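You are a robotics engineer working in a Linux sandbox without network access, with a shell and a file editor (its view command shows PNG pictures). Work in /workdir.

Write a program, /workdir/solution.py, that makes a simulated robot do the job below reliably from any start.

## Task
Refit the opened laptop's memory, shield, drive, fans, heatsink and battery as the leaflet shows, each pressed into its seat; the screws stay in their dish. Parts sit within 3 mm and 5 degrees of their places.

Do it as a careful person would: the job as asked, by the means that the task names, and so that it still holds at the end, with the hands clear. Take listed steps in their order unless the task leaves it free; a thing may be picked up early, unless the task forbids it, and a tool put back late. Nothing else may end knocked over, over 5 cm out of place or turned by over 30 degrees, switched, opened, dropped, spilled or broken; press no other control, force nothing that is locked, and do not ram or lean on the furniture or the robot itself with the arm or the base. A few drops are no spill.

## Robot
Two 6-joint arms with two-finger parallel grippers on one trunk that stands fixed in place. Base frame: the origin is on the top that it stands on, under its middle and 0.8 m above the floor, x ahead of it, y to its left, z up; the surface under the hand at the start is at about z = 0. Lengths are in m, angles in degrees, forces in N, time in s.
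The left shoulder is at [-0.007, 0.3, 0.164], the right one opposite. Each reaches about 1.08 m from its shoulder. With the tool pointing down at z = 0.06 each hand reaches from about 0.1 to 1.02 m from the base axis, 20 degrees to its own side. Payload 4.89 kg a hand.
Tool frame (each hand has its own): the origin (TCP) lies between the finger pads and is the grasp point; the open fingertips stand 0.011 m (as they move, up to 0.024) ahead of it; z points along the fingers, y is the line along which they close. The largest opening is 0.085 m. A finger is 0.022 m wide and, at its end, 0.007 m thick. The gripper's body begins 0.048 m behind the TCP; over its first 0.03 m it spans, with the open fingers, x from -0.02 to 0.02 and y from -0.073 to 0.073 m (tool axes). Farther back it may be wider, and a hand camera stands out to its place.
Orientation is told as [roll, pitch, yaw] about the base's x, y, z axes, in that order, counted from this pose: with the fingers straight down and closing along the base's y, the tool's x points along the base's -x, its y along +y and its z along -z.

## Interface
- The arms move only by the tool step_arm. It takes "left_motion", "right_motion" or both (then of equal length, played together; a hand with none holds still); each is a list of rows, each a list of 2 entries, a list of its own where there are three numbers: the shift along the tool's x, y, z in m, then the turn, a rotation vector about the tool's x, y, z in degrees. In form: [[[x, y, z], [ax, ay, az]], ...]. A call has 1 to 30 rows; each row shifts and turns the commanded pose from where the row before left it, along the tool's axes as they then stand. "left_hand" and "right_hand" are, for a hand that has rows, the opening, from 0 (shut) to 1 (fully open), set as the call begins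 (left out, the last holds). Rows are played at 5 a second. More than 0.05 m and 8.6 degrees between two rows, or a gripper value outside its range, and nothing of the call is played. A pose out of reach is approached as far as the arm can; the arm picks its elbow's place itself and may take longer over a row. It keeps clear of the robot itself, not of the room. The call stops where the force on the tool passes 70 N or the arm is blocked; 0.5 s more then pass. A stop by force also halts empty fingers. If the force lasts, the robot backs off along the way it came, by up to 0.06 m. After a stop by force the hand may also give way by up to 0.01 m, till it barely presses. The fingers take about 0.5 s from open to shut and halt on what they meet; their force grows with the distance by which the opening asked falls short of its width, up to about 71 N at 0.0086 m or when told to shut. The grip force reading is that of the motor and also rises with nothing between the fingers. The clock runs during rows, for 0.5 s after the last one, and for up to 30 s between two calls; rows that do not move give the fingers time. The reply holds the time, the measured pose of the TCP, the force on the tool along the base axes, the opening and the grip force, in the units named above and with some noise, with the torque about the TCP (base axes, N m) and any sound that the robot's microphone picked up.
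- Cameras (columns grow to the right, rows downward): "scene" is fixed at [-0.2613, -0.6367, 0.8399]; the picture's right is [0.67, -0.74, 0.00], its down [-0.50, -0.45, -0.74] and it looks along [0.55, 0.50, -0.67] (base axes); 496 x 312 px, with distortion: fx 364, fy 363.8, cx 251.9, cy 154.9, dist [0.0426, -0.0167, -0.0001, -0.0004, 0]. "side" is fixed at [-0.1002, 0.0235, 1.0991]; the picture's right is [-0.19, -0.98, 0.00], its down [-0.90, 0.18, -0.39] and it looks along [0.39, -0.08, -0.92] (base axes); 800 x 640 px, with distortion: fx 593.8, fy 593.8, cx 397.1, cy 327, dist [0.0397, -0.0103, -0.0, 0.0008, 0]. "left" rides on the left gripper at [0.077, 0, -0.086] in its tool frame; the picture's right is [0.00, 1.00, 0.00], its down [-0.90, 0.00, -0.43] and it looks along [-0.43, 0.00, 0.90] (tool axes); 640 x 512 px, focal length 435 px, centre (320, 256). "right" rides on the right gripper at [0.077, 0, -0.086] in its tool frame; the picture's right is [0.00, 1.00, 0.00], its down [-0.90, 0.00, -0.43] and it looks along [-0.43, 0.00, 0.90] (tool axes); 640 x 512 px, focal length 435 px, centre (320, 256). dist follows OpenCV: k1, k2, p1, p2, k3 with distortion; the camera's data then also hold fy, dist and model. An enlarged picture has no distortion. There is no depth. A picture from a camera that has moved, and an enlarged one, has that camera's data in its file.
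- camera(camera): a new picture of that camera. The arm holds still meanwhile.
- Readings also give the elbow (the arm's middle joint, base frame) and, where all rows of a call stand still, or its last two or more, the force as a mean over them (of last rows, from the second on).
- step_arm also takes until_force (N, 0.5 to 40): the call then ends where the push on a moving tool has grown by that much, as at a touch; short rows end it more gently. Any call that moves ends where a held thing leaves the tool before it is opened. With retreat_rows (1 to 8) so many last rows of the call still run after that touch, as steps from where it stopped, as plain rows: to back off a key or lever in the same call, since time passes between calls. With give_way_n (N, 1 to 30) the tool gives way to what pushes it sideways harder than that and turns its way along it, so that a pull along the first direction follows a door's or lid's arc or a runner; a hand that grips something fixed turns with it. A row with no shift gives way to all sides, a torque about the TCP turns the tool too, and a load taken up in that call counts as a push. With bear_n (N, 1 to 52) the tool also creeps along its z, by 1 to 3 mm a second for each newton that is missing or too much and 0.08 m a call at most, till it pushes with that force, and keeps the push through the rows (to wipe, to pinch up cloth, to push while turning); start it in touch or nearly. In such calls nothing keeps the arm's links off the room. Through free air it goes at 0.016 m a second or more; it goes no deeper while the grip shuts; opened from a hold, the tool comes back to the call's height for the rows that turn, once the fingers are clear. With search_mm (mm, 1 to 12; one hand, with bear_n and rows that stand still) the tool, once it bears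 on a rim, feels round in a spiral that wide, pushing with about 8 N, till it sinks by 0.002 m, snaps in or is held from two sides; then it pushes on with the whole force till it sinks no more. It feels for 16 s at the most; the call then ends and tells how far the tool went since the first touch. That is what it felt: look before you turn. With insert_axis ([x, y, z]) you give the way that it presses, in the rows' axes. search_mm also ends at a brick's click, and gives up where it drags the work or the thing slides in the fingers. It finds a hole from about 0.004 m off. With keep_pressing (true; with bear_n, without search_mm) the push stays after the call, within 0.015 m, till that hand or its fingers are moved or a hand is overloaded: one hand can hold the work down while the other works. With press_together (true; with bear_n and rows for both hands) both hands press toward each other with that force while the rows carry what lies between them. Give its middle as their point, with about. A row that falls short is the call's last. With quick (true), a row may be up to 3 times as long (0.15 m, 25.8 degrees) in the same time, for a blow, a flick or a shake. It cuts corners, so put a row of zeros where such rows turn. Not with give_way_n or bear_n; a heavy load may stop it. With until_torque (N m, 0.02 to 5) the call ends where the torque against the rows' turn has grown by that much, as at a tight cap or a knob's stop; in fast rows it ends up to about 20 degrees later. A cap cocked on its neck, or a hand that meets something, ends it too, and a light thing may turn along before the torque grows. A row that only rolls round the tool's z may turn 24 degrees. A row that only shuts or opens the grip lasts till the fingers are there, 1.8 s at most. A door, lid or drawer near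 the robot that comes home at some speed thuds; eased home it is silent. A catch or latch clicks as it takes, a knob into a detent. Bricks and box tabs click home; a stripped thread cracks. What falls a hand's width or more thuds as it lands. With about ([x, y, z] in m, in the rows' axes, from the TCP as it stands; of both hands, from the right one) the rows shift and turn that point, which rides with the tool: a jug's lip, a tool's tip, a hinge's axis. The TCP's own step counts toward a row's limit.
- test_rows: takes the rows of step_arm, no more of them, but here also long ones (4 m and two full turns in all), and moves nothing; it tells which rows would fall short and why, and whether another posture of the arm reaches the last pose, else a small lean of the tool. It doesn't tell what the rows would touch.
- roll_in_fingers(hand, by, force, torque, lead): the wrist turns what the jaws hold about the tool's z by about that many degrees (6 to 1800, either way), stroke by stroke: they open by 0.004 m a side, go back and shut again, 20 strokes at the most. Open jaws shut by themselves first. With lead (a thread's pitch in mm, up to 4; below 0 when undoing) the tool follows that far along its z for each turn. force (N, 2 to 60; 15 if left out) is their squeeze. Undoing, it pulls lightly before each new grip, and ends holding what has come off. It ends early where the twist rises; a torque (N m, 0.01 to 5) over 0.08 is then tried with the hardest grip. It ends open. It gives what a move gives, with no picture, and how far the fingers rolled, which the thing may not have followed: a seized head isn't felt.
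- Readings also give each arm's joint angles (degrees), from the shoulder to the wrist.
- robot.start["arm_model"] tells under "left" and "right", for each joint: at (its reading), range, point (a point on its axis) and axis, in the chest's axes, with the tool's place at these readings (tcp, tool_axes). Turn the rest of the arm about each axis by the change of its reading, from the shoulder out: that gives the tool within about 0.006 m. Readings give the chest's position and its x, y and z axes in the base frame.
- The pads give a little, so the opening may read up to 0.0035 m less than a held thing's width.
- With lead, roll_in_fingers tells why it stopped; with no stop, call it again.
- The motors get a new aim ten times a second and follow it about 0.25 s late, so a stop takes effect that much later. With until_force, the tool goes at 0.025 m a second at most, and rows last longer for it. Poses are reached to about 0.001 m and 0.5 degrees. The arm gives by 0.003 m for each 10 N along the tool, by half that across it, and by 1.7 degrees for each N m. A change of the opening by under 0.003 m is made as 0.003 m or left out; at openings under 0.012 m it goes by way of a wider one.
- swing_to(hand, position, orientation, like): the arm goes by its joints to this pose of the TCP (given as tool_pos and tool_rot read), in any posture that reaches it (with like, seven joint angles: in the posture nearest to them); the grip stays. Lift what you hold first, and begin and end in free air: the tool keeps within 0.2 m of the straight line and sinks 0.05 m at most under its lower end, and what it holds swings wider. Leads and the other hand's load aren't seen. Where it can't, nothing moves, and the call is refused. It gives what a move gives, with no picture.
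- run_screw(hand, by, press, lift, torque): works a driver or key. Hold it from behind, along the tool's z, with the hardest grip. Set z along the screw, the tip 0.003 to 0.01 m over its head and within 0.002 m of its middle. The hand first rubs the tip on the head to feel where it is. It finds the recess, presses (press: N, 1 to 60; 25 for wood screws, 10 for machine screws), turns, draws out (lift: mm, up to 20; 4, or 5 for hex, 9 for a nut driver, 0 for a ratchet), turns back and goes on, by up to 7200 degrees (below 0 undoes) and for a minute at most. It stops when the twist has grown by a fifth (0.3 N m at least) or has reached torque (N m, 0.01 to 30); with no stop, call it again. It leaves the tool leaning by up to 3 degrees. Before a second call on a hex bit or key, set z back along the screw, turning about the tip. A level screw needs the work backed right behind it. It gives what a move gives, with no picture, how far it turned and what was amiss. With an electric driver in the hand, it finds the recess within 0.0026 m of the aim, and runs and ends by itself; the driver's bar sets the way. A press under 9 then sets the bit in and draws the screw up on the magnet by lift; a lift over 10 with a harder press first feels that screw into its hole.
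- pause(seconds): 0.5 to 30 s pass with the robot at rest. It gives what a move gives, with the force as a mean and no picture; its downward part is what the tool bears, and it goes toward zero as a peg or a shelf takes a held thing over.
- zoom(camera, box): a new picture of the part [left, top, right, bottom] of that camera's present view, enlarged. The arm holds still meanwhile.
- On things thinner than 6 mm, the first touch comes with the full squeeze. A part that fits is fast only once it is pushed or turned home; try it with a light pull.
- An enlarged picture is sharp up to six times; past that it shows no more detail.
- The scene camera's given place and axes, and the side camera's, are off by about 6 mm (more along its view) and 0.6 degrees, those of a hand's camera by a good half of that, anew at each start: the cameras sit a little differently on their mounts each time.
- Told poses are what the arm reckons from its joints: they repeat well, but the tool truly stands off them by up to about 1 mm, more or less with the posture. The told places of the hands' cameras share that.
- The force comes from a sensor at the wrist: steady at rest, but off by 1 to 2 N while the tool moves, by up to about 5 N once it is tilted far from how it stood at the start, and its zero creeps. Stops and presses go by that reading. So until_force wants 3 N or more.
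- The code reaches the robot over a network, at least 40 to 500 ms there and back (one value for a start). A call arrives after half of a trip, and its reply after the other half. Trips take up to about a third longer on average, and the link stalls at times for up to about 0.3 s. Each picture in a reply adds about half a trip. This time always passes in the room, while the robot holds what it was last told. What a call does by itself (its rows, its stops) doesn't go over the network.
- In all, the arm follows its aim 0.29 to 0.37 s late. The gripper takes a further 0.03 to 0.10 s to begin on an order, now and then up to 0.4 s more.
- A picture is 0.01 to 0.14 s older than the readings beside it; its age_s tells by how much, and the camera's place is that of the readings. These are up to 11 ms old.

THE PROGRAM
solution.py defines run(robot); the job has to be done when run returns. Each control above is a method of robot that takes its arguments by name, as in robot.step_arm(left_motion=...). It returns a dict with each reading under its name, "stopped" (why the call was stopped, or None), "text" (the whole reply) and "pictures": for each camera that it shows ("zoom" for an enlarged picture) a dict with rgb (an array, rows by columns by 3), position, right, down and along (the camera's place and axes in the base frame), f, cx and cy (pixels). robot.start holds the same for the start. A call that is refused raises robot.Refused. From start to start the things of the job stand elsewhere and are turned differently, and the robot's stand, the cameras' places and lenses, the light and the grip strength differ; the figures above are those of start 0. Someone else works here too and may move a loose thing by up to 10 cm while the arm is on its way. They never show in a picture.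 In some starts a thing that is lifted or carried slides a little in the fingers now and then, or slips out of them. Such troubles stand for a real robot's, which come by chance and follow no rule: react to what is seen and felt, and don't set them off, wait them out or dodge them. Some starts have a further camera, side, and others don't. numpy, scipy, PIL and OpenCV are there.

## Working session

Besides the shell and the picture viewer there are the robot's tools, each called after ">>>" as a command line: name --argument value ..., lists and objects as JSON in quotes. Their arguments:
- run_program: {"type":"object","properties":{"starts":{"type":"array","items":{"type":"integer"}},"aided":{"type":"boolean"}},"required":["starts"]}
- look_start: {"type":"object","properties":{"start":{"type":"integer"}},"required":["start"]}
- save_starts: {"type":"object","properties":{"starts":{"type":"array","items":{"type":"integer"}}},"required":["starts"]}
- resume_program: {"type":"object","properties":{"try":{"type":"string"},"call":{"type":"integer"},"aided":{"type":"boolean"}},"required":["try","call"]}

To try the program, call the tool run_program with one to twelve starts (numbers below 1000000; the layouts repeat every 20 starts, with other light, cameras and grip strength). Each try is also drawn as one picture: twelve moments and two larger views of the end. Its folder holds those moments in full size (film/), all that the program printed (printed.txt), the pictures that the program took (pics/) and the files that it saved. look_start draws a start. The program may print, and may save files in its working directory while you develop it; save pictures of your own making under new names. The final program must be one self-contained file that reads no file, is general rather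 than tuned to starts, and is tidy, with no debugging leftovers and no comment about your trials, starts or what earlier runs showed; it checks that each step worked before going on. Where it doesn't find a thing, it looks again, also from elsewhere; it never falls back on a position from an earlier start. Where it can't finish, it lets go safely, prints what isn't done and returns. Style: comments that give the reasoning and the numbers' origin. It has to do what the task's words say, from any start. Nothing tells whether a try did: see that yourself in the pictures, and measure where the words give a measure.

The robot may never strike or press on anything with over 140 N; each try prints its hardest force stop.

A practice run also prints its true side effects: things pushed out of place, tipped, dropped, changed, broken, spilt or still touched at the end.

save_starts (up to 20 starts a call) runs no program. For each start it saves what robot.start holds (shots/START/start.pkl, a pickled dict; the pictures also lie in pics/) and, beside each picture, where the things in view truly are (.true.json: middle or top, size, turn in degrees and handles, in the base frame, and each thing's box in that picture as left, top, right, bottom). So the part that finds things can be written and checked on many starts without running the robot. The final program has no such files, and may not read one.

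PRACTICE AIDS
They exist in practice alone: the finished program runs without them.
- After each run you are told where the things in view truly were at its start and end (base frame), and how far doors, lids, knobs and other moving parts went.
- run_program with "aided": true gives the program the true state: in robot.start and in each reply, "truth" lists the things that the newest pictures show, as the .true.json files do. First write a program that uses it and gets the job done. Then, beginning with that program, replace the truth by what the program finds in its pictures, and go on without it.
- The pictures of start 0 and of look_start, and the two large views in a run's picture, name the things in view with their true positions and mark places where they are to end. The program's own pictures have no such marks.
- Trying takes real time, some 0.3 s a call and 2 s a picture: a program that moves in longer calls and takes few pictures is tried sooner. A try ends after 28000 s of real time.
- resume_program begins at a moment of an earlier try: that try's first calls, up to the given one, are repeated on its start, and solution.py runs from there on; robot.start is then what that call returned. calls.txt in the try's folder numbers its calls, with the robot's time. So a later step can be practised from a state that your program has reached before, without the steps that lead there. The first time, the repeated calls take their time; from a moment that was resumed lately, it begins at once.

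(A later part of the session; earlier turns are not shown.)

```bash
cd /workdir && wc -l src/* && cat src/e_job.py
```

```text
   92 src/a_head.py
   45 src/b_draw0.py
  106 src/b_draw1.py
  175 src/c_vision.py
  250 src/d_arm.py
  602 src/e_job.py
  165 src/m0.py
  107 src/z_dev.py
 1542 total
# ---------------------------------------------------------------- the parts
# Outlines alone fit look-alikes too (a blue module, a black drive, the shield's own bed), and fit either way round.
# These tests tell them apart; each ratio lies between what the thing itself gives and what they give.

def green_with_label(colours):
    red, green, blue = np.median(colours(-10, -6, -25, 25), 0)
    label, chip = colours(-1, 5, 20, 26), colours(-1, 5, -27, -21)
    return green > 1.1 * max(red, blue) and label.mean() > 1.1 * chip.mean()


def teal_with_contacts(colours):
    red, green, blue = np.median(colours(-4, 4, -25, 25), 0)
    return min(green, blue) > 1.3 * red and np.median(colours(-8, 8, 38.3, 38.8)[:, 0]) > 1.5 * red


def plain_with_mark(colours):
    lid = colours(-16, -2, -30, 30).mean(1)
    mark, around = colours(3, 7, -8.5, -5.5), colours(-1, 11, -13, -1)
    return lid.std() < 0.15 * lid.mean() and np.median(mark) < 0.95 * np.median(around)


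def brown_plate(colours):
    plate, hub = np.median(colours(-42, -28, -12, 12), 0), np.median(colours(-7, 7, -7, 7), 0)
    return plate[0] / plate[2] > 1.17 * hub[0] / hub[2]  # against the grey hub, which shares the light's colour


def black_plate(colours):
    return not brown_plate(colours)


def dark_with_label(colours):
    body = [np.median(colours(-25, 25, y, y + 5)) for y in (-139, -90, 134)]  # beyond and before the label, other end
    return np.median(colours(-12, 12, -127, -97)) > 2 * max(body)


class Grip:
    """A way to take a part: x, y (mm) and yaw of the hand on it, the width between the pads, and the least lean."""

    def __init__(self, x, y, yaw, width, lean=0):
        self.pose, self.width, self.lean = level((x * MM, y * MM, -OVERLAP), yaw), width * MM, lean
        self.opening = min(self.width + 0.007, OPEN)
        # Upright fingers ride up over an edge under 3 mm; leaning ones reach down with a corner, which bites.
        self.least_overlap = 0.0012 if lean else 0.003

    def hold(self, turn, lean):
        """The hand's pose in the part's frame, turned half round or not, and leaning about the closing line."""
        # The strip in which a leaning pad meets the part is centred on the grip.
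        strip = np.sign(lean) * min(FINGER, OVERLAP / np.tan(np.radians(abs(lean) or 1))) / 2
        return self.pose @ level((0, 0, 0), turn) @ frame((strip, 0, 0)) @ on_tips(lean, self.width)


def board_grips(length, breadth):
    """By its ends, for which its seat has room; lying flat on something, with leaning fingers wherever they fit."""
    return [Grip(0, 0, 0, length), Grip(0, 0, 90, breadth, LEAN), Grip(0, 0, 0, length, LEAN),
            *(Grip(0, side * length / 4, 90, breadth, LEAN) for side in (-1, 1))]


def grips_along(x, y, yaw, width, shift):
    """One grip, then the same with leaning fingers, and shifted either way along the gripped edges."""
    way = np.array([np.cos(np.radians(yaw)), np.sin(np.radians(yaw))])
    return [Grip(*(x, y) + side * shift * way, yaw, width, lean) for lean in (0, LEAN) for side in (0, -1, 1)]


class Part:
    """Lengths are given in mm.

    seat: x, y, z and yaw of the part in the laptop, once it has snapped in. grips: in the order of trying.
    squeeze: how much narrower than the part the jaws are asked to be, at about 7 N a millimetre.
    release: the height over the seat at which the fingertips are just clear of what stands beside it.
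    middle: where to push it home. ends: what has to be tucked in before.
    carry: the height of its top on the way. slides: near its seat there is little room to grip it again.
    way: the offsets from its seat through which it goes in, if not straight down. hover: the height over the first
    of them, or over the release, from which on its far ends may touch.
    """

    def __init__(self, name, drawing, test, seat, grips, release=0, middle=(0, 0, 0), ends=(),
                 squeeze=2.8, carry=52, slides=False, way=None, hover=5):
        self.name, self.drawing, self.test, self.grips, self.slides = name, drawing, test, grips, slides
        self.seat = level(np.multiply(seat[:3], MM), seat[3])
        self.way = way or [frame(UP * release * MM)]
        self.squeeze, self.hover, self.carry = np.multiply((squeeze, hover, carry), MM)
        self.middle, self.ends = np.multiply(middle, MM), np.multiply(ends, MM)
        # How it lies when it leans on the laptop's rim or on a rest, with one edge 14 mm higher than the other.
        breadth, length = np.degrees(np.arcsin(0.014 / np.ptp(drawing.outline, axis=0)[:2]))
        self.slants = [frame(turn=np.multiply(side, turn)) for turn in ((length, 0, 0), (0, breadth, 0)) for side in (-1, 1)]

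    def miss(self, offset):
        """How far an offset from its seat puts its worst corner aside."""
        return np.linalg.norm((carry(offset, self.drawing.outline) - self.drawing.outline)[:, :2], axis=1).max()

    def looks_right(self, view, pose):
        return self.test is None or self.test(lambda *patch: view.colours(pose, *patch))


def on_tips(lean, width):
    """The pose of a leaning hand whose fingertips' lowest edge is at the origin."""
    return frame(turn=(0, lean, 0)) @ frame((-np.sign(lean) * FINGER / 2, 0, tip_ahead(width)))


def tipped(x, y, tilt):
    """An offset (mm, degrees) of the heatsink from its seat, with its left fin down and its right end up."""
    return frame((x * MM, y * MM + 0.17, 0), (-tilt, 0, 0)) @ frame((0, -0.17, 0))


OVERLAP = 0.0043  # of the fingertips below a part's top: its rest is 5 mm down
LEAN = 16  # degrees, from which on the fingers' corners hold a 2 mm board that lies flat

FANS = [Part('brown fan', BROWN_FAN, brown_plate, (-16.2, 119.2, 14, 0.9), grips_along(-6.2, -2.7, 1.2, 69.3, 7),
             release=1, middle=(-28, 0, 0)),
        Part('black fan', BLACK_FAN, black_plate, (-17.6, -115.5, 14, 0.1), grips_along(-6.2, 2.3, -1.5, 70.8, 7),
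             release=1, middle=(-28, 0, 0))]

# In the leaflet's order. Seats: screw holes over their bosses, the rest as the leaflet's view from above has them.
PARTS = [
    Part('memory', MEMORY, green_with_label, (-72.9, 29.9, 12.1, 0.2), board_grips(67.2, 30),
         release=4, middle=(2, 0, 0.9), slides=True),
    Part('drive', DRIVE, teal_with_contacts, (-111.1, -4.3, 12.8, 0.2), board_grips(80, 21.8),
         release=5.5, middle=(3, 0, 0), slides=True),
    Part('shield', SHIELD, plain_with_mark, (-74.9, 29.9, 14.4, 0), board_grips(74, 41.8), release=2, slides=True),
    *FANS,
    # The heatsink's fins go between the fans and the side walls with about a millimetre of play. Something overhangs
    # the place of the left fin's front corner, so that fin goes down 6 mm farther back and is slid forward under it.
    Part('heatsink', HEATSINK, None, (-37.9, -1.4, 14.1, 0.3), grips_along(-44.1, -86, 90.6, 16, 8),
         middle=(12.5, 5, 0.2), ends=[(18, -161, 0.3), (18, 165, 0.3)], squeeze=6, hover=9,
         way=[tipped(-6, 0.4, 2.5), tipped(-6, 0.2, 2.5), tipped(0, 0.2, 2.5), tipped(0, -0.3, 1.4)]),
    # The battery passes over an antenna lead that stands 50 mm high.
    Part('battery', BATTERY, dark_with_label, (72.8, -3.1, 14.7, 0), grips_along(0, 0, -90, 62, 25),
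         release=6, squeeze=5, carry=68, slides=True),
]


# ---------------------------------------------------------------- finding things

LIKELY = 0.45  # share of fitting edges worth a closer look: clutter gives about 0.4, the thing itself 0.55 to 1


class Bench:
    """What is known of the laptop and the parts, and the means to look for them."""

    def __init__(self, robot):
        self.link = Link(robot)
        self.arms = [Arm(self.link, 'left'), Arm(self.link, 'right')]
        self.laptop = None
        self.places = {}  # where each part was last seen
        self.seated = {}  # where each fitted part sits in the laptop
        self.overviews = collections.deque(maxlen=6)  # the latest wide pictures of the bench
        self.covered = set()  # the strips of the bench that have been looked at
        self.tried = set()  # the grips that failed where the part now lies

    def use(self, arm):
        if arm is not self.arm:
            self.arm.park()
            self.arm = arm
            arm.unpark()

    def covers(self, laptop):
        return [(part.drawing, laptop @ pose) for part, pose in self.seated.items()]

    def look_from(self, pose):
        self.arm.travel(pose, CLEAR, OPEN)
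        return self.arm.look()

    def close_views(self, point, distance):
        """Two pictures of a point, if possible from ways 20 degrees apart, which tells its height to 0.3 mm."""
        poses = self.arm.lookouts(point, distance, (-25, 25, 0, -55, 55), (4, 12, -4, 20, -12, 28, -20, -28))
        if not poses:
            return []
        eyes = [carry(pose, CAMERA) for pose in poses]
        apart = np.minimum(np.linalg.norm(eyes - eyes[0], axis=1), distance * np.radians(20))
        return [self.look_from(poses[0]), self.look_from(poses[apart.argmax()])]

    def overview(self, arm, y, x=0.3, lean=12):
        """A picture of half a metre of the bench, if that arm can take it."""
        pose = leaning((x, y, 0.3), 0, lean)
        if arm.reaches(pose):
            self.use(arm)
            self.overviews.append(self.look_from(pose))
            self.covered.add((arm, y, x, lean))
            yield self.overviews[-1]

    def wide_views(self, last):
        """Pictures in which to search: round where a thing was last, those at hand, then the whole bench anew."""
        at_hand = list(self.overviews)
        slants = (0.3, 12), (0.3, -8), (0.24, 22)  # x and lean for the bench's middle, its back and its front
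        if last is not None:
            for slant in slants:
                yield from self.overview(self.arm, last[1, 3], *slant)
        yield from reversed(at_hand)
        left, right = self.arms
        strips = [(left, -0.3), (left, 0.2), (left, 0.5), (left, 0.8), (left, -0.05), (right, -0.55), (right, -0.8)]
        for slant in slants:
            for strip in sorted(strips, key=lambda strip: strip + slant in self.covered):
                yield from self.overview(*strip, *slant)

    def spot_laptop(self, view):
        for start in view.anywhere(LAPTOP, 0, 2):
            pose, share = fit(LAPTOP, start, [view], self.covers(start), play=(0.006, 1.5), whole=0.3)
            if share > LIKELY:
                return pose

    def spot_part(self, part, view):
        if part in view.searched:
            return None
        view.searched.add(part)
        starts = [start @ level((0, 0, 0), turn) for start in view.anywhere(part.drawing, 0.015, 6) for turn in (0, 180)]
        found = [fit(part.drawing, start, [view], play=(0.006, 3), whole=0.8) for start in starts]
        found = [(pose, share) for pose, share in found if share > LIKELY and part.looks_right(view, pose)]
        return max(found, key=lambda item: item[1])[0] if found else None

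    def find_laptop(self):
        last = self.laptop
        if last is None or not self.calibrate(last):
            guesses = (self.spot_laptop(view) for view in self.wide_views(last))
            if not any(self.calibrate(guess) for guess in guesses if guess is not None):
                raise Lost('the laptop is nowhere to be seen')

    def calibrate(self, guess):
        """Measures the laptop and how the camera sits on the hand: it lies flat, in one place, in every view."""
        arm, sightings = self.arm, []
        poses = [pose for yaw in (-70, 0, 70, -35, 35) for pose in
                 arm.lookouts(carry(guess, (-0.02, 0, 0.01)), 0.25, [yaw], (12, 20, 28, 4, -4, -12, -20))[:1]]
        for view in map(self.look_from, poses[:3]):
            seen, share = locate(LAPTOP, guess, [view], 0.02, 4, self.covers(guess), play=(0.005, 1))
            if share > LIKELY:
                sightings.append((view.told, inverse(view.camera) @ seen))
        if len(sightings) < 3:
            return False
        corners = np.array([(x, y, 0.01) for x in (-0.08, 0.06) for y in (-0.1, 0.1)])

        def posed(x):
            return frame(x[:3] * MM, x[3:6]), level(guess[:3, 3] * [1, 1, 0] + x[6:9] * MM, yaw_of(guess) + x[9])

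        def gaps(x):
            mount, laptop = posed(x)
            return np.ravel([carry(told @ mount @ seen, corners) - carry(laptop, corners) for told, seen in sightings])

        # The mount is good to about 4 mm and 0.4 degrees, a sighting to 0.4 mm, the bench's height to 0.2 mm.
        x = least_squares(lambda x: np.r_[gaps(x) / (0.4 * MM), x[:3] / 4, x[3:6] / 0.4, x[8] / 0.2], np.zeros(10)).x
        if abs(gaps(x)).max() > 0.002:  # it was moved between the pictures
            return False
        arm.mount[:], self.laptop = posed(x)
        arm.calibrated = True
        return True

    def sight_laptop(self, views, covers):
        """Follows the loose laptop over a few millimetres; gives whether these pictures show it there."""
        pose, share = locate(LAPTOP, self.laptop, views, 0.006, 2, self.covers(self.laptop) + covers,
                             play=(0.0007, 0.15), whole=0.08)
        if share > LIKELY:
            self.laptop = pose
        return share > LIKELY

    def lose_laptop(self):
        self.arm.calibrated = False  # so that it is looked for afresh
        raise Trouble('the laptop is not where it was')

    def plan(self, hold, poses, width, least=0):
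        """The arm, and its hold(turn, lean), that reach a part at all these poses with the least lean; or no hold."""
        options = []
        for arm, turn in itertools.product(self.arms, (0, 180)):
            for lean in (side * lean for lean in range(least, 33, 2) for side in (-1, 1)):
                hands = [steadied(pose) @ hold(turn, lean) for pose in poses]
                if all(tilt_of(hand) < 45 and arm.reaches(raised(hand, height), width)
                       for hand in hands for height in (0, 0.035, 0.07)):
                    # With the camera on the robot's side of the hand it stays clear of the leaflet.
                    behind = sum(max(0, abs(yaw_of(hand)) - 100) for hand in hands)
                    cost = abs(lean) + 6 * (arm is not self.arm) + 0.2 * behind + 5 * (turn != 0)
                    options.append((cost, arm, hold(turn, lean)))
                    break
        return min(options, key=lambda option: option[0])[1:] if options else (self.arm, None)

    def plan_carry(self, part, pose):
        """The arm, the first untried grip and the hold with which the part can go from there to its seat."""
        for grip in (grip for grip in part.grips if grip not in self.tried):
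            arm, hold = self.plan(grip.hold, [pose, self.laptop @ part.seat], grip.width + 0.005, grip.lean)
            if hold is not None:
< truncated lines 288-306 >
...se ():
            pose, share = locate(part.drawing, start, views, 0.015, 8, play=(0.006, 3 + tilt_of(start) / 3))
            if share > best_share and any(part.looks_right(view, pose) for view in views):
                best, best_share = pose, share
            if best_share > 0.75:
                break
        return views, best

    def find(self, part):
        """Two close pictures of the part; its pose is then in places."""
        last = self.places.get(part)
        for guess in itertools.chain([last], (self.spot_part(part, view) for view in self.wide_views(last))):
            for _ in range(2):
                if guess is None:
                    break
                views, pose = self.confirm(part, guess)
                if pose is not None:
                    self.places[part] = pose
                    return views
                guess = self.spot_part(part, views[0]) if views else None  # it may lie just beside
        raise Lost(f'the {part.name} is nowhere to be seen')


# ---------------------------------------------------------------- the job

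LANE = 0.12  # from the laptop's middle: parts from behind it pass here, between the leaflet and the antenna lead
PUSHES = (10, 25, 52)  # N: push fits take up to 45, and the force reading may be 5 off
PROUD, CAUGHT = 0.001, 0.0022  # a part that has not snapped in stands 1.1 mm higher, one caught on an edge 2.5 or more


class Job(Bench):
    def __init__(self, robot):
        super().__init__(robot)
        self.grip = None  # the one in use
        self.taken = None  # the poses of the hand and of the part where it took what it now holds
        self.hushed = 0  # how many sounds had been heard when all parts in the laptop were last known to be fast

    def offset(self, part, pose):
        return inverse(self.laptop @ part.seat) @ pose

    def inspect(self, part):
        """Finds the part; gives two pictures of it, and its offset from its seat."""
        views = self.find(part)
        pose = self.places[part]
        if np.linalg.norm(self.offset(part, pose)[:3, 3]) < 0.03 and not self.sight_laptop(views, [(part.drawing, pose)]):
            self.lose_laptop()
        return views, self.offset(part, pose)

    def feel(self, part):
        if abs(self.arm.width - self.grip.width) > 0.003 or self.arm.read('grasp_force') < 3:
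            raise Trouble(f'the {part.name} is not between the fingers')

    def grasp(self, part, hold, views):
        """Shuts the fingers on the part; gives its pose in the hand's frame."""
        arm, grip = self.arm, self.grip
        arm.travel(raised(self.places[part] @ hold, 0.024), CLEAR, grip.opening)
        close = arm.look()
        if fit(part.drawing, self.places[part], [close])[1] < 0.5 * fit(part.drawing, self.places[part], views)[1]:
            raise Trouble(f'the {part.name} is not where it was')
        pose = self.places[part] = locate(part.drawing, self.places[part], views + [close], 0.003, 3)[0]
        goal = steadied(pose) @ hold
        # The fingertips come down as they shut. So the open ones feel for that room first, and rise by as much again.
        advance = round(tip_ahead(grip.width) - tip_ahead(grip.opening), 3)
        if not arm.descend(raised(goal, 0.008)):
            arm.lower(0.008 + advance)
        if OVERLAP - advance - (arm.pose - goal)[2, 3] < grip.least_overlap:
            raise Trouble(f'the fingers find no room beside the {part.name}')
        if advance:
            arm.shift(UP * advance)
        arm.fingers(grip.width - part.squeeze)
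        self.feel(part)
        self.taken = arm.pose, pose.copy()
        return inverse(arm.pose) @ pose

    def pick(self, part, grip, hold, views):
        """Takes the part up; gives its pose in the hand's frame."""
        self.grip = grip
        self.tried.add(grip)
        arm, held, pose = self.arm, self.grasp(part, hold, views), self.places[part]
        arm.shift(UP * 0.008, 0.002)
        self.bring(part, held, raised(pose, max(0.02, part.carry - pose[2, 3])), 0.01)
        held = self.sight_held(part, held, arm.look())
        self.tried.clear()
        return held

    def bring(self, part, held, pose, stride):
        """Moves the held part to a pose. A jolt may be taken for its loss, so the fingers are asked before giving up."""
        for _ in range(3):
            try:
                self.arm.move(pose @ inverse(held), stride=stride)
                return
            except Slip:
                pass
            finally:
                self.places[part] = self.arm.pose @ held
                self.feel(part)
        raise Trouble(f'the {part.name} keeps shifting in the fingers')

    def sight_held(self, part, held, view):
        self.feel(part)
        hand = self.arm.pose
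        pose, share = locate(part.drawing, hand @ held, [view], 0.006, 6, play=(0.0005, 0.7), whole=0.1)
        if share < 0.35:
            raise Trouble(f'the {part.name} does not show in the hand as it was taken')
        return inverse(hand) @ pose

    def sight_both(self, part, held):
        """The part's pose in the hand, and whether the laptop shows too: in one picture the arm's errors cancel."""
        view = self.arm.look()
        held = self.sight_held(part, held, view)
        return held, self.sight_laptop([view], [(part.drawing, self.arm.pose @ held)])

    def approach(self, part, held):
        """Carries the part over its seat and makes sure that the laptop is still there."""
        arm = self.arm
        start, seat = flat(arm.pose @ held), self.laptop @ part.seat
        start[2, 3] = height = max(start[2, 3], part.carry)
        stops, (x, y, _) = [start], carry(inverse(self.laptop), start[:3, 3])
        if x > LANE:
            stops += [level(carry(self.laptop, (LANE, along, height)), yaw_of(start)) for along in (y, part.seat[1, 3])]
        # A long part makes any big turn over the laptop's middle.
        if part.drawing.size > 0.1 and abs(wrap(yaw_of(start) - yaw_of(seat))) > 15:
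            stops += [level((*self.laptop[:2, 3], height), yaw_of(pose)) for pose in (start, seat)]
        over = raised(seat, height - seat[2, 3])
        for stop in stops + [over]:
            self.bring(part, held, stop, 0.02)
        held, seen = self.sight_both(part, held)
        if not seen:  # a hand that leans far looks along the laptop rather than into it
            self.bring(part, held, level((*self.laptop[:2, 3], 0.12), yaw_of(seat)), 0.02)
            held, seen = self.sight_both(part, held)
            self.bring(part, held, over, 0.02)
        if not seen:
            self.lose_laptop()
        return held

    def place(self, part, held):
        arm, held = self.arm, self.approach(part, held)
        for height, slack, tries in (part.hover + 0.007, 0.002, 2), (part.hover, 0.0009, 6):
            for attempt in range(tries):
                goal = raised(self.laptop @ part.seat @ part.way[0], height) @ inverse(held)
                if attempt > 1:  # each approach leaves the arm up to 0.5 mm and 0.25 degrees off, anew
                    arm.move(raised(goal, 0.004) @ level((0, 0, 0), 2 * (-1) ** attempt))
                arm.descend(goal)
                held = self.sight_both(part, held)[0]
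                offset = inverse(raised(self.laptop @ part.seat @ part.way[0], height)) @ arm.pose @ held
                if part.miss(offset) < slack + 0.0001 * attempt:
                    break
        if arm.lower(height + offset[2, 3]):
            arm.shift(UP * MM)  # fingertips that bear on something would catch on it as they open
        for offset in part.way[1:]:
            self.bring(part, held, self.laptop @ part.seat @ offset, 0.002)
        self.places[part] = self.laptop @ part.seat
        self.let_go()

    def let_go(self):
        """Opens only a little before rising: a finger that met the rim would push the loose laptop along."""
        self.taken = None
        self.arm.fingers(self.arm.width + 0.003)
        if self.arm.pose[2, 3] < CLEAR:
            self.arm.shift(UP * 0.04)

    def recover(self, part):
        """After a trouble: what is still held goes back to where it was taken, and the hand comes up empty."""
        arm = self.arm
        if self.taken is not None and arm.read('grasp_force') > 3:
            hand, self.places[part] = self.taken
            with contextlib.suppress(Trouble):
                arm.travel(raised(hand, 0.01), hand[2, 3] + 0.04, stride=0.02)
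            arm.lower(arm.tip[2], 0.002)
        self.let_go()

    def height(self):
        """Of the shut fingertips' lowest edge."""
        return self.arm.tip[2] - FINGER / 2 * abs(self.arm.pose[2, 0])

    def touch(self, part, spot, width=0):
        """Sets the fingertips, this far apart along the part's y, on a spot of its top."""
        place = level(carry(self.places[part], spot), yaw_of(self.places[part]))
        arm, hold = self.plan_touch(place, width)
        if hold is None:
            raise Trouble(f'neither hand reaches the {part.name}')
        self.use(arm)
        arm.travel(raised(place @ hold, 0.02), CLEAR, width)
        if not (arm.descend(raised(place @ hold, 0.005)) or arm.lower(0.016)):
            raise Trouble(f'the {part.name} is not under the fingers')

    def slide(self, part):
        """Draws the part to its seat under the fingertips, whose rubber holds better than what it lies on."""
        self.touch(part, (0, 0, 0), min(OPEN, np.ptp(part.drawing.outline[:, 1]) - 0.022))  # spread, to turn it too
        arm = self.arm
        goal = flat(self.laptop @ part.seat) @ inverse(flat(self.places[part])) @ arm.pose
        goal[2, 3] = arm.pose[2, 3]
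        arm.move(goal, stride=0.003, **arm.bearing(4))
        arm.shift(UP * 0.03, 0.005)

    def nudge(self, part, turn):
        """Drags a part that no grip takes 30 mm on: off what it leans on, or else away from the laptop's rim."""
        pose = self.places[part]
        inside = all(abs(carry(inverse(self.laptop), pose[:3, 3]))[:2] < LAPTOP.outline[:, :2].max(0))
        way = [1, 1, 0] * (pose[:3, 2] if tilt_of(pose) > 5 else (self.laptop - pose)[:3, 3] * (1 if inside else -1))
        way = carry(level((0, 0, 0), turn), 0.03 * way / np.linalg.norm(way))
        self.tried.clear()
        self.touch(part, (0, 0, 0))
        self.arm.shift(way, 0.003, **self.arm.bearing(4))
        self.places[part] = frame(way / 2) @ pose  # it may or may not have followed
        self.arm.shift(UP * 0.03, 0.005)

    def loose(self):
        """How many parts in the laptop are not fast: the newest, less one for each snap and plus one for each pop."""
        sounds = self.link.sounds[self.hushed:]
        return 1 - sounds.count('snap') + sounds.count('pop')

    def popped(self):
        return 'pop' in self.link.sounds[self.hushed:]

    def proud(self, part, spot):
        """How high over its seated place the spot under the fingertips stands."""
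        return self.height() - carry(self.laptop @ part.seat, spot)[2]

    def bear_down(self, part, spot, forces):
        """Pushes harder and harder until something snaps, and lifts the hand."""
        before, force = self.loose(), 0
        for harder in forces:
            # What is caught on an edge is not forced: if it gave way, the strained arm would strike it home.
            if self.loose() < before or (force and self.proud(part, spot) > CAUGHT):
                break
            force = harder
            self.arm.push(force)
        # Eased off by steps: an arm that springs back all at once drags the part out of its seat again.
        for step in [step for step in (25, 10, 2) if step < force]:
            self.arm.push(step)
        self.arm.shift(UP * 0.03, 0.005)

    def press(self, part, forces):
        """Presses the part's middle; gives how proud that stood at first."""
        self.touch(part, part.middle)
        proud = self.proud(part, part.middle)
        self.bear_down(part, part.middle, forces)
        return proud

    def press_others(self, effort, allowed):
        """A pop does not tell which part came loose, so they are pressed in turn until no more than allowed are."""
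        for other in sorted(self.seated, key=lambda other: other not in FANS):  # the fans come loose most easily
            if self.loose() > allowed and self.popped() and (other in FANS or effort == 3):
                self.places[other] = self.laptop @ self.seated[other]
                self.press(other, PUSHES[:effort])

    def fasten(self, part):
        """Presses the part in, and again those that it has levered out; gives whether all of them are fast."""
        for effort in range(1, 4):
            heard = len(self.link.sounds)
            self.press_others(effort, 1)
            if self.loose() > 0:
                if self.press(part, PUSHES) > PROUD and len(self.link.sounds) == heard:
                    return False
                self.press_others(effort, 0)
            if self.loose() <= 0:
                return True
            if len(self.link.sounds) == heard and (effort == 3 or not self.popped()):
                return True  # all is down and takes the full push in silence: a snap went unheard
        return False

    def refit(self, part):
        """Looks, does what the part's place calls for, and looks again, until it is fast in its seat."""
        fast, pressed, slides, searches = False, False, 0, 0
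        turns = itertools.cycle((0, 70, -70))
        self.tried.clear()
        for _ in range(30):
            try:
                views, offset = self.inspect(part)
                miss = part.miss(offset)
                if (fast or self.loose() <= 0) and miss < 0.003:
                    self.seated[part], self.hushed = part.seat @ offset, len(self.link.sounds)
                    return
                arm, grip, hold = self.plan_carry(part, self.places[part])
                fast = False
                if miss < 0.002 and not pressed:
                    pressed = True
                    fast = self.fasten(part)
                elif miss < 0.012 and part.slides and slides < 3:
                    pressed, slides = False, slides + 1
                    self.slide(part)
                elif grip is None:
                    self.nudge(part, next(turns))
                elif arm is self.arm:  # if not, the next look is the other hand's
                    pressed, slides = False, 0
                    self.place(part, self.pick(part, grip, hold, views))
            except Trouble as trouble:
                print(f'{part.name}: {trouble}')
                self.recover(part)
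                searches += isinstance(trouble, Lost)
                if searches == 2:
                    break
        raise Trouble(f'the {part.name} is not seated')

    def begin(self):
        for arm in self.arms:
            arm.draw_back()
        self.arms[1].park()
        self.find_laptop()


def run(robot):
    job = Job(robot)
    job.begin()
    for part in PARTS:
        job.refit(part)
```

```bash
cd /workdir && cat src/a_head.py src/d_arm.py
```

```text
import collections
import contextlib
import itertools
import re

import cv2
import numpy as np
from scipy import fft
from scipy.optimize import least_squares
from scipy.spatial.transform import Rotation

MM = 0.001
UP = np.array([0., 0., 1.])


class Trouble(Exception):
    """A step did not work; the message says how."""


class Slip(Trouble):
    """The robot ended a move because what it held seemed to leave the fingers."""


class Short(Trouble):
    """The arm fell short of a pose that it cannot take."""


class Lost(Trouble):
    """A thing does not show anywhere on the bench."""


# ---------------------------------------------------------------- poses (4 x 4, metres, degrees)

def frame(position=(0, 0, 0), turn=(0, 0, 0)):
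    """The pose with this origin, turned by this rotation vector."""
    pose = np.eye(4)
    pose[:3, :3] = Rotation.from_rotvec(turn, degrees=True).as_matrix()
    pose[:3, 3] = position
    return pose


def level(position, yaw=0.):
    return frame(position, UP * yaw)


def leaning(position, yaw, lean, roll=0.):
    """A pose from the angles in which the robot tells its tool's orientation."""
    return frame(position, Rotation.from_euler('xyz', [roll, lean, yaw], degrees=True).as_rotvec(degrees=True))


def raised(pose, height):
    return frame(UP * height) @ pose


def inverse(pose):
    return np.linalg.inv(pose)


def carry(pose, points):
    return np.asarray(points, float) @ pose[:3, :3].T + pose[:3, 3]


def turn_of(pose):
    return Rotation.from_matrix(pose[:3, :3]).as_rotvec(degrees=True)


def yaw_of(pose):
    return np.degrees(np.arctan2(pose[1, 0], pose[0, 0]))


def tilt_of(pose):
    return np.degrees(np.arccos(min(1., pose[2, 2])))


def flat(pose):
    return level(pose[:3, 3], yaw_of(pose))


def steadied(pose):
    """A measured pose, without a tilt so small that it may be the measurement's own."""
    return pose if tilt_of(pose) > 1.5 else flat(pose)


def wrap(angle):
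    return (angle + 180) % 360 - 180


def tip_ahead(width):
    """How far the fingertips stand ahead of the TCP: they swing on 55 mm links (24 mm shut, 11 mm open)."""
    return np.sqrt(0.055 ** 2 - (width / 2 - 0.006) ** 2) - 0.0307


# ---------------------------------------------------------------- the arms
# A hand's frame is its tool frame turned half round y: z points up the fingers, and yaw 0, lean 0 is straight down.

TO_TOOL = np.array([-1, 1, -1])
STILL = [[0, 0, 0], [0, 0, 0]]
OPEN, FINGER = 0.085, 0.022  # the widest opening, and a finger's breadth
TOUCH = 3.5  # N, just over the force reading's error in motion
CAMERA = np.array([-0.077, 0, 0.086])  # the hand camera's place in the hand's frame
UPPER_ARM, FOREARM = 0.425, 0.392  # from the arm model
SHORTEST, LONGEST = 0.166, 0.79  # from shoulder to wrist: the elbow folds to 164 degrees, and is not to be stretched
BERTH = 0.1  # the robot keeps a hand's camera and knuckles this far from the middle of a column or shoulder
PARKED = 165  # heading of the idle arm: 5 degrees short of its stop, with its shoulder turned away from the bench
# A shelf hangs over the bench from this x and z on; the wrist's joints are 0.06 m thick round their middles.
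SHELF, ROOM = np.array([0.5, 0.48]), 0.08
CLEAR = 0.09  # TCP height at which the empty fingers pass over everything on the bench


def between(start, end):
    """Poses up to the end that are no farther apart than a row may step (0.05 m, 8.6 degrees)."""
    step = inverse(start) @ end
    count = int(max(np.linalg.norm(step[:3, 3]) / 0.045, np.linalg.norm(turn_of(step)) / 8)) + 1
    return [start @ frame(step[:3, 3] * share, turn_of(step) * share) for share in np.linspace(0, 1, count + 1)[1:]]


class Link:
    """The line to the robot: its latest readings, and every sound so far."""

    def __init__(self, robot):
        self.robot, self.now, self.sounds = robot, robot.start, []

    def call(self, name, **arguments):
        try:
            reply = getattr(self.robot, name)(**arguments)
        except self.robot.Refused as refusal:
            raise Trouble(f'{name} was refused: {refusal}') from refusal
        self.now = {**self.now, **reply}
        for text in reply['text'].splitlines():
            if text.startswith('heard'):
                self.sounds += re.findall('snap|pop', text)
        return reply


class Arm:
    def __init__(self, link, name):
        self.link, self.name = link, name
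        self.side = 1 if name == 'left' else -1
        start = link.robot.start
        bases = {hand: np.add(start['chest position'], model['point'][0]) for hand, model in start['arm_model'].items()}
        self.base, self.other_base = bases[name], bases['right' if name == 'left' else 'left']
        self.mount, self.calibrated = np.eye(4), False

    def read(self, what):
        return self.link.now[f'{self.name}_{what}']

    @property
    def pose(self):
        return leaning(self.read('tool_pos'), *self.read('tool_rot')[::-1])

    @property
    def width(self):
        return self.read('grip_width')

    @property
    def tip(self):
        return carry(self.pose, -UP * tip_ahead(self.width))

    def look(self):
        picture = self.link.call('camera', camera=self.name)['pictures'][self.name]
        return View(picture, self.mount, self.pose, self.width)

    def posture(self, pose):
        """What a pose needs: the heading of the arm's plane, the span from shoulder to wrist, and room by the shelf.

        From the arm model: the wrist is 0.242 m up the hand, 0.134 m beside the arm's plane, on a 0.1 m link.
        """
        wrist = carry(pose, UP * 0.242) - self.base
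        heading = np.arctan2(wrist[1], wrist[0]) + self.side * np.arcsin(min(1, 0.134 / np.hypot(*wrist[:2])))
        ahead = np.array([np.cos(heading), np.sin(heading), 0])
        link = np.cross(np.cross(UP, ahead), pose[:3, 2])
        bend = wrist - 0.1 * link / np.linalg.norm(link)
        reach = ahead * (bend @ ahead) + UP * bend[2]
        span = np.linalg.norm(reach)
        along = np.clip((UPPER_ARM ** 2 - FOREARM ** 2 + span ** 2) / (2 * span), 0, UPPER_ARM)
        elbow = (along * reach + np.sqrt(UPPER_ARM ** 2 - along ** 2) * np.cross(reach, np.cross(UP, ahead))) / span
        joints = self.base + np.vstack([wrist, bend, np.linspace(elbow, reach, 7)])
        room = np.linalg.norm(np.maximum(SHELF - joints[:, ::2], 0), axis=1).min()
        return np.degrees(heading), span if bend @ ahead > 0.05 else 0., room

    def crowded(self, pose, width, margin=0.):
        """The base of the arm whose column or shoulder, 0.138 m to its side, the hand would come too close to."""
        hand = carry(pose, [CAMERA, (0, 0.03 + width / 2, 0.05), (0, -0.03 - width / 2, 0.05)])
        for base, bearing in ((self.base, self.posture(pose)[0] - 90 * self.side),
                              (self.other_base, (90 - PARKED) * self.side)):
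            body = np.linspace([base, base], [base * [1, 1, 0], carry(level(base, bearing), (0.138, 0, 0))], 8)
            if np.linalg.norm(hand[:, None] - body.reshape(-1, 3), axis=2).min() < BERTH + margin:
                return base

    def reaches(self, pose, width=OPEN):
        heading, span, room = self.posture(pose)
        return (SHORTEST + 0.004 < span < LONGEST and abs(wrap(yaw_of(pose) - heading)) < 165 and room > ROOM + 0.004
                and self.crowded(pose, width + 0.006) is None)

    def unwound(self, pose):
        """Position, yaw, lean and roll, with the yaw counted as the last joint has to turn for it."""
        roll, lean, yaw = Rotation.from_matrix(pose[:3, :3]).as_euler('xyz', degrees=True)
        heading = self.posture(pose)[0]
        return np.r_[pose[:3, 3], heading + wrap(yaw - heading), lean, roll]

    def rows(self, rows, width=None, **options):
        """Plays the rows; gives why the robot stopped them, or None."""
        if width is not None:
            options[f'{self.name}_hand'] = float(np.clip(width / OPEN, 0, 1))
        for first in range(0, len(rows), 30):
            stopped = self.link.call('step_arm', **{f'{self.name}_motion': rows[first:first + 30]}, **options)['stopped']
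            if stopped:
                return stopped

    def row(self, shift, turn=(0, 0, 0)):
        """The row for a shift and a turn along the base's axes."""
        return [(TO_TOOL * (np.asarray(step) @ self.pose[:3, :3])).tolist() for step in (shift, turn)]

    def follow(self, poses, width=None, **options):
        start = self.pose
        poses = [pose for a, b in zip([start] + poses, poses) for pose in between(a, b)]
        steps = [inverse(a) @ b for a, b in zip([start] + poses, poses)]
        rows = [[(TO_TOOL * step[:3, 3]).tolist(), (TO_TOOL * turn_of(step)).tolist()] for step in steps]
        stopped = self.rows(rows + [STILL], width, **options) or ''
        # Out of reach the arm falls short without a word, so its arrival is checked.
        if np.linalg.norm((self.pose - poses[-1])[:3, 3]) < 0.005:
            return
        if 'left the tool' in stopped:
            raise Slip('the load shifted')
        if not stopped:
            raise Short(f'the {self.name} hand fell short')
        back = (start - self.pose)[:3, 3]
        self.shift(back * min(1, 0.03 / (np.linalg.norm(back) + MM)))
        raise Trouble(f'the {self.name} hand did not arrive: {stopped}')

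    def ease(self, pose, width, margin):
        """Shifts a pose, a millimetre at a time, until the shelf, the robot's body and the arm's length allow it."""
        for _ in range(300):
            _, span, room = self.posture(pose)
            base = self.base if span < SHORTEST else self.crowded(pose, width, margin)
            if room < ROOM:
                way = np.array([-1., 0, -1])
            elif base is not None:
                way = (pose[:3, 3] - base) * [1, 1, 0]
            elif span > LONGEST + 0.015:
                way = (self.base - pose[:3, 3]) * [1, 1, 0]
            else:
                break
            pose = frame(MM * way / np.linalg.norm(way)) @ pose
        return pose

    def way_to(self, goal, width, stride, margin):
        """Poses as nearly in line as the arm allows; away from both ends they give its body a margin more."""
        start, end = self.unwound(self.pose), self.unwound(goal)
        count = max(np.linalg.norm((end - start)[:3]) / stride, np.linalg.norm((end - start)[3:]) / (200 * stride))
        steps = np.linspace(start, end, int(count) + 2)[1:]
        from_ends = np.linalg.norm(steps[:, None, :2] - [start[:2], end[:2]], axis=2).min(1)
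        return [self.ease(leaning(step[:3], *step[3:]), width, np.clip(distance - 0.02, 0, margin))
                for step, distance in zip(steps, from_ends)]

    def move(self, goal, width=None, stride=0.03, **options):
        """Where the robot will not go the close way round itself, a wider one is tried."""
        try:
            self.follow(self.way_to(goal, width or self.width, stride, 0.02), width, **options)
        except Short:
            self.follow(self.way_to(goal, width or self.width, stride, 0.06), width, **options)

    def travel(self, goal, height, width=None, stride=0.03):
        """Up, across with the TCP at least this high, and down; the fingers change their opening up there."""
        for pose in self.pose, goal:
            if pose[2, 3] < height - 0.005:
                self.move(raised(pose, height - pose[2, 3]), width if pose is goal else None, stride)
        self.move(goal, width, stride)

    def settle(self, goal):
        """The last millimetres: the arm takes aims in whole millimetres and half degrees, so only those are asked."""
        for _ in range(4):
            shift = np.round((goal - self.pose)[:3, 3] / (1.05 * MM)) * MM
            turn = np.round(turn_of(goal @ inverse(self.pose)) / 0.55) * 0.5
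            if not (shift.any() or turn.any()):
                return
            self.rows([self.row(shift, turn), STILL])

    def descend(self, goal):
        """To a pose close over something: in line with it first, then down; gives whether a touch ended that early."""
        above = raised(goal, self.pose[2, 3] - goal[2, 3])
        if np.linalg.norm((above - self.pose)[:2, 3]) > 0.002 or np.linalg.norm(turn_of(above @ inverse(self.pose))) > 1:
            self.move(above, stride=0.006)
        touched = self.lower(self.pose[2, 3] - goal[2, 3], 0.003)
        if not touched:
            self.settle(goal)
        return touched

    def shift(self, way, stride=0.01, width=None, **options):
        count = int(np.linalg.norm(way) / stride) + 1
        return self.rows([self.row(np.divide(way, count))] * count, width, **options)

    def lower(self, depth, stride=0.001):
        """Straight down by whole millimetres; gives whether it touched something on the way."""
        return depth > 0.5 * MM and bool(self.shift(-UP * round(depth, 3), stride, until_force=TOUCH))

    def bearing(self, force):
        """The options with which rows keep up a downward push."""
        return {'bear_n': force, 'insert_axis': self.row(-UP)[0]}

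    def push(self, force):
        """Under load the arm spreads outward with 0.3 of the force; giving way keeps that from dragging the work."""
        self.rows([STILL] * 8, give_way_n=2, **self.bearing(force))

    def fingers(self, width):
        self.rows([STILL] * 3, width)

    def around(self, radius, bearing, height=0.28):
        return level(carry(level(self.base * [1, 1, 0], bearing), (radius, 0, height)), bearing)

    def swing(self, bearing):
        """Round its own base on a tight circle, which stays in front of the shelf and above the bench's things."""
        start = np.degrees(np.arctan2(*(self.pose[:2, 3] - self.base[:2])[::-1]))
        height = max(self.pose[2, 3], 0.12)
        self.travel(self.around(0.3, start, height), height, OPEN)
        self.move(self.around(0.3, start))
        self.follow([self.around(0.3, step) for step in np.linspace(start, bearing, int(abs(bearing - start) / 7) + 2)[1:]])

    def park(self):
        """Out to its side, so that the other arm can work right up to this one's base."""
        self.swing(125 * self.side)
        self.move(self.around(0.45, (PARKED - 17) * self.side))  # at this radius the arm heads 17 degrees farther round

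    def unpark(self):
        self.move(self.around(0.3, 125 * self.side))
        self.swing(0)

    def draw_back(self):
        """Away from the shelf, level, and outward so that the hands do not meet."""
        back = self.pose[0, 3] - 0.32
        if back > 0:
            self.shift(np.array([-back, 0.4 * back * self.side, 0]), 0.03)

    def lookouts(self, point, distance, yaws, leans):
        """The poses in reach from which the point shows above the fingers."""
        poses = [leaning((0, 0, 0), yaw, lean) for lean in leans for yaw in yaws]
        for pose in poses:
            # The upper middle of the picture lies 14 degrees ahead of the fingers' direction.
            pose[:3, 3] = point - carry(pose, CAMERA + distance * np.array([0.24, 0, -0.97]))
        return [pose for pose in poses if self.reaches(pose)]
```

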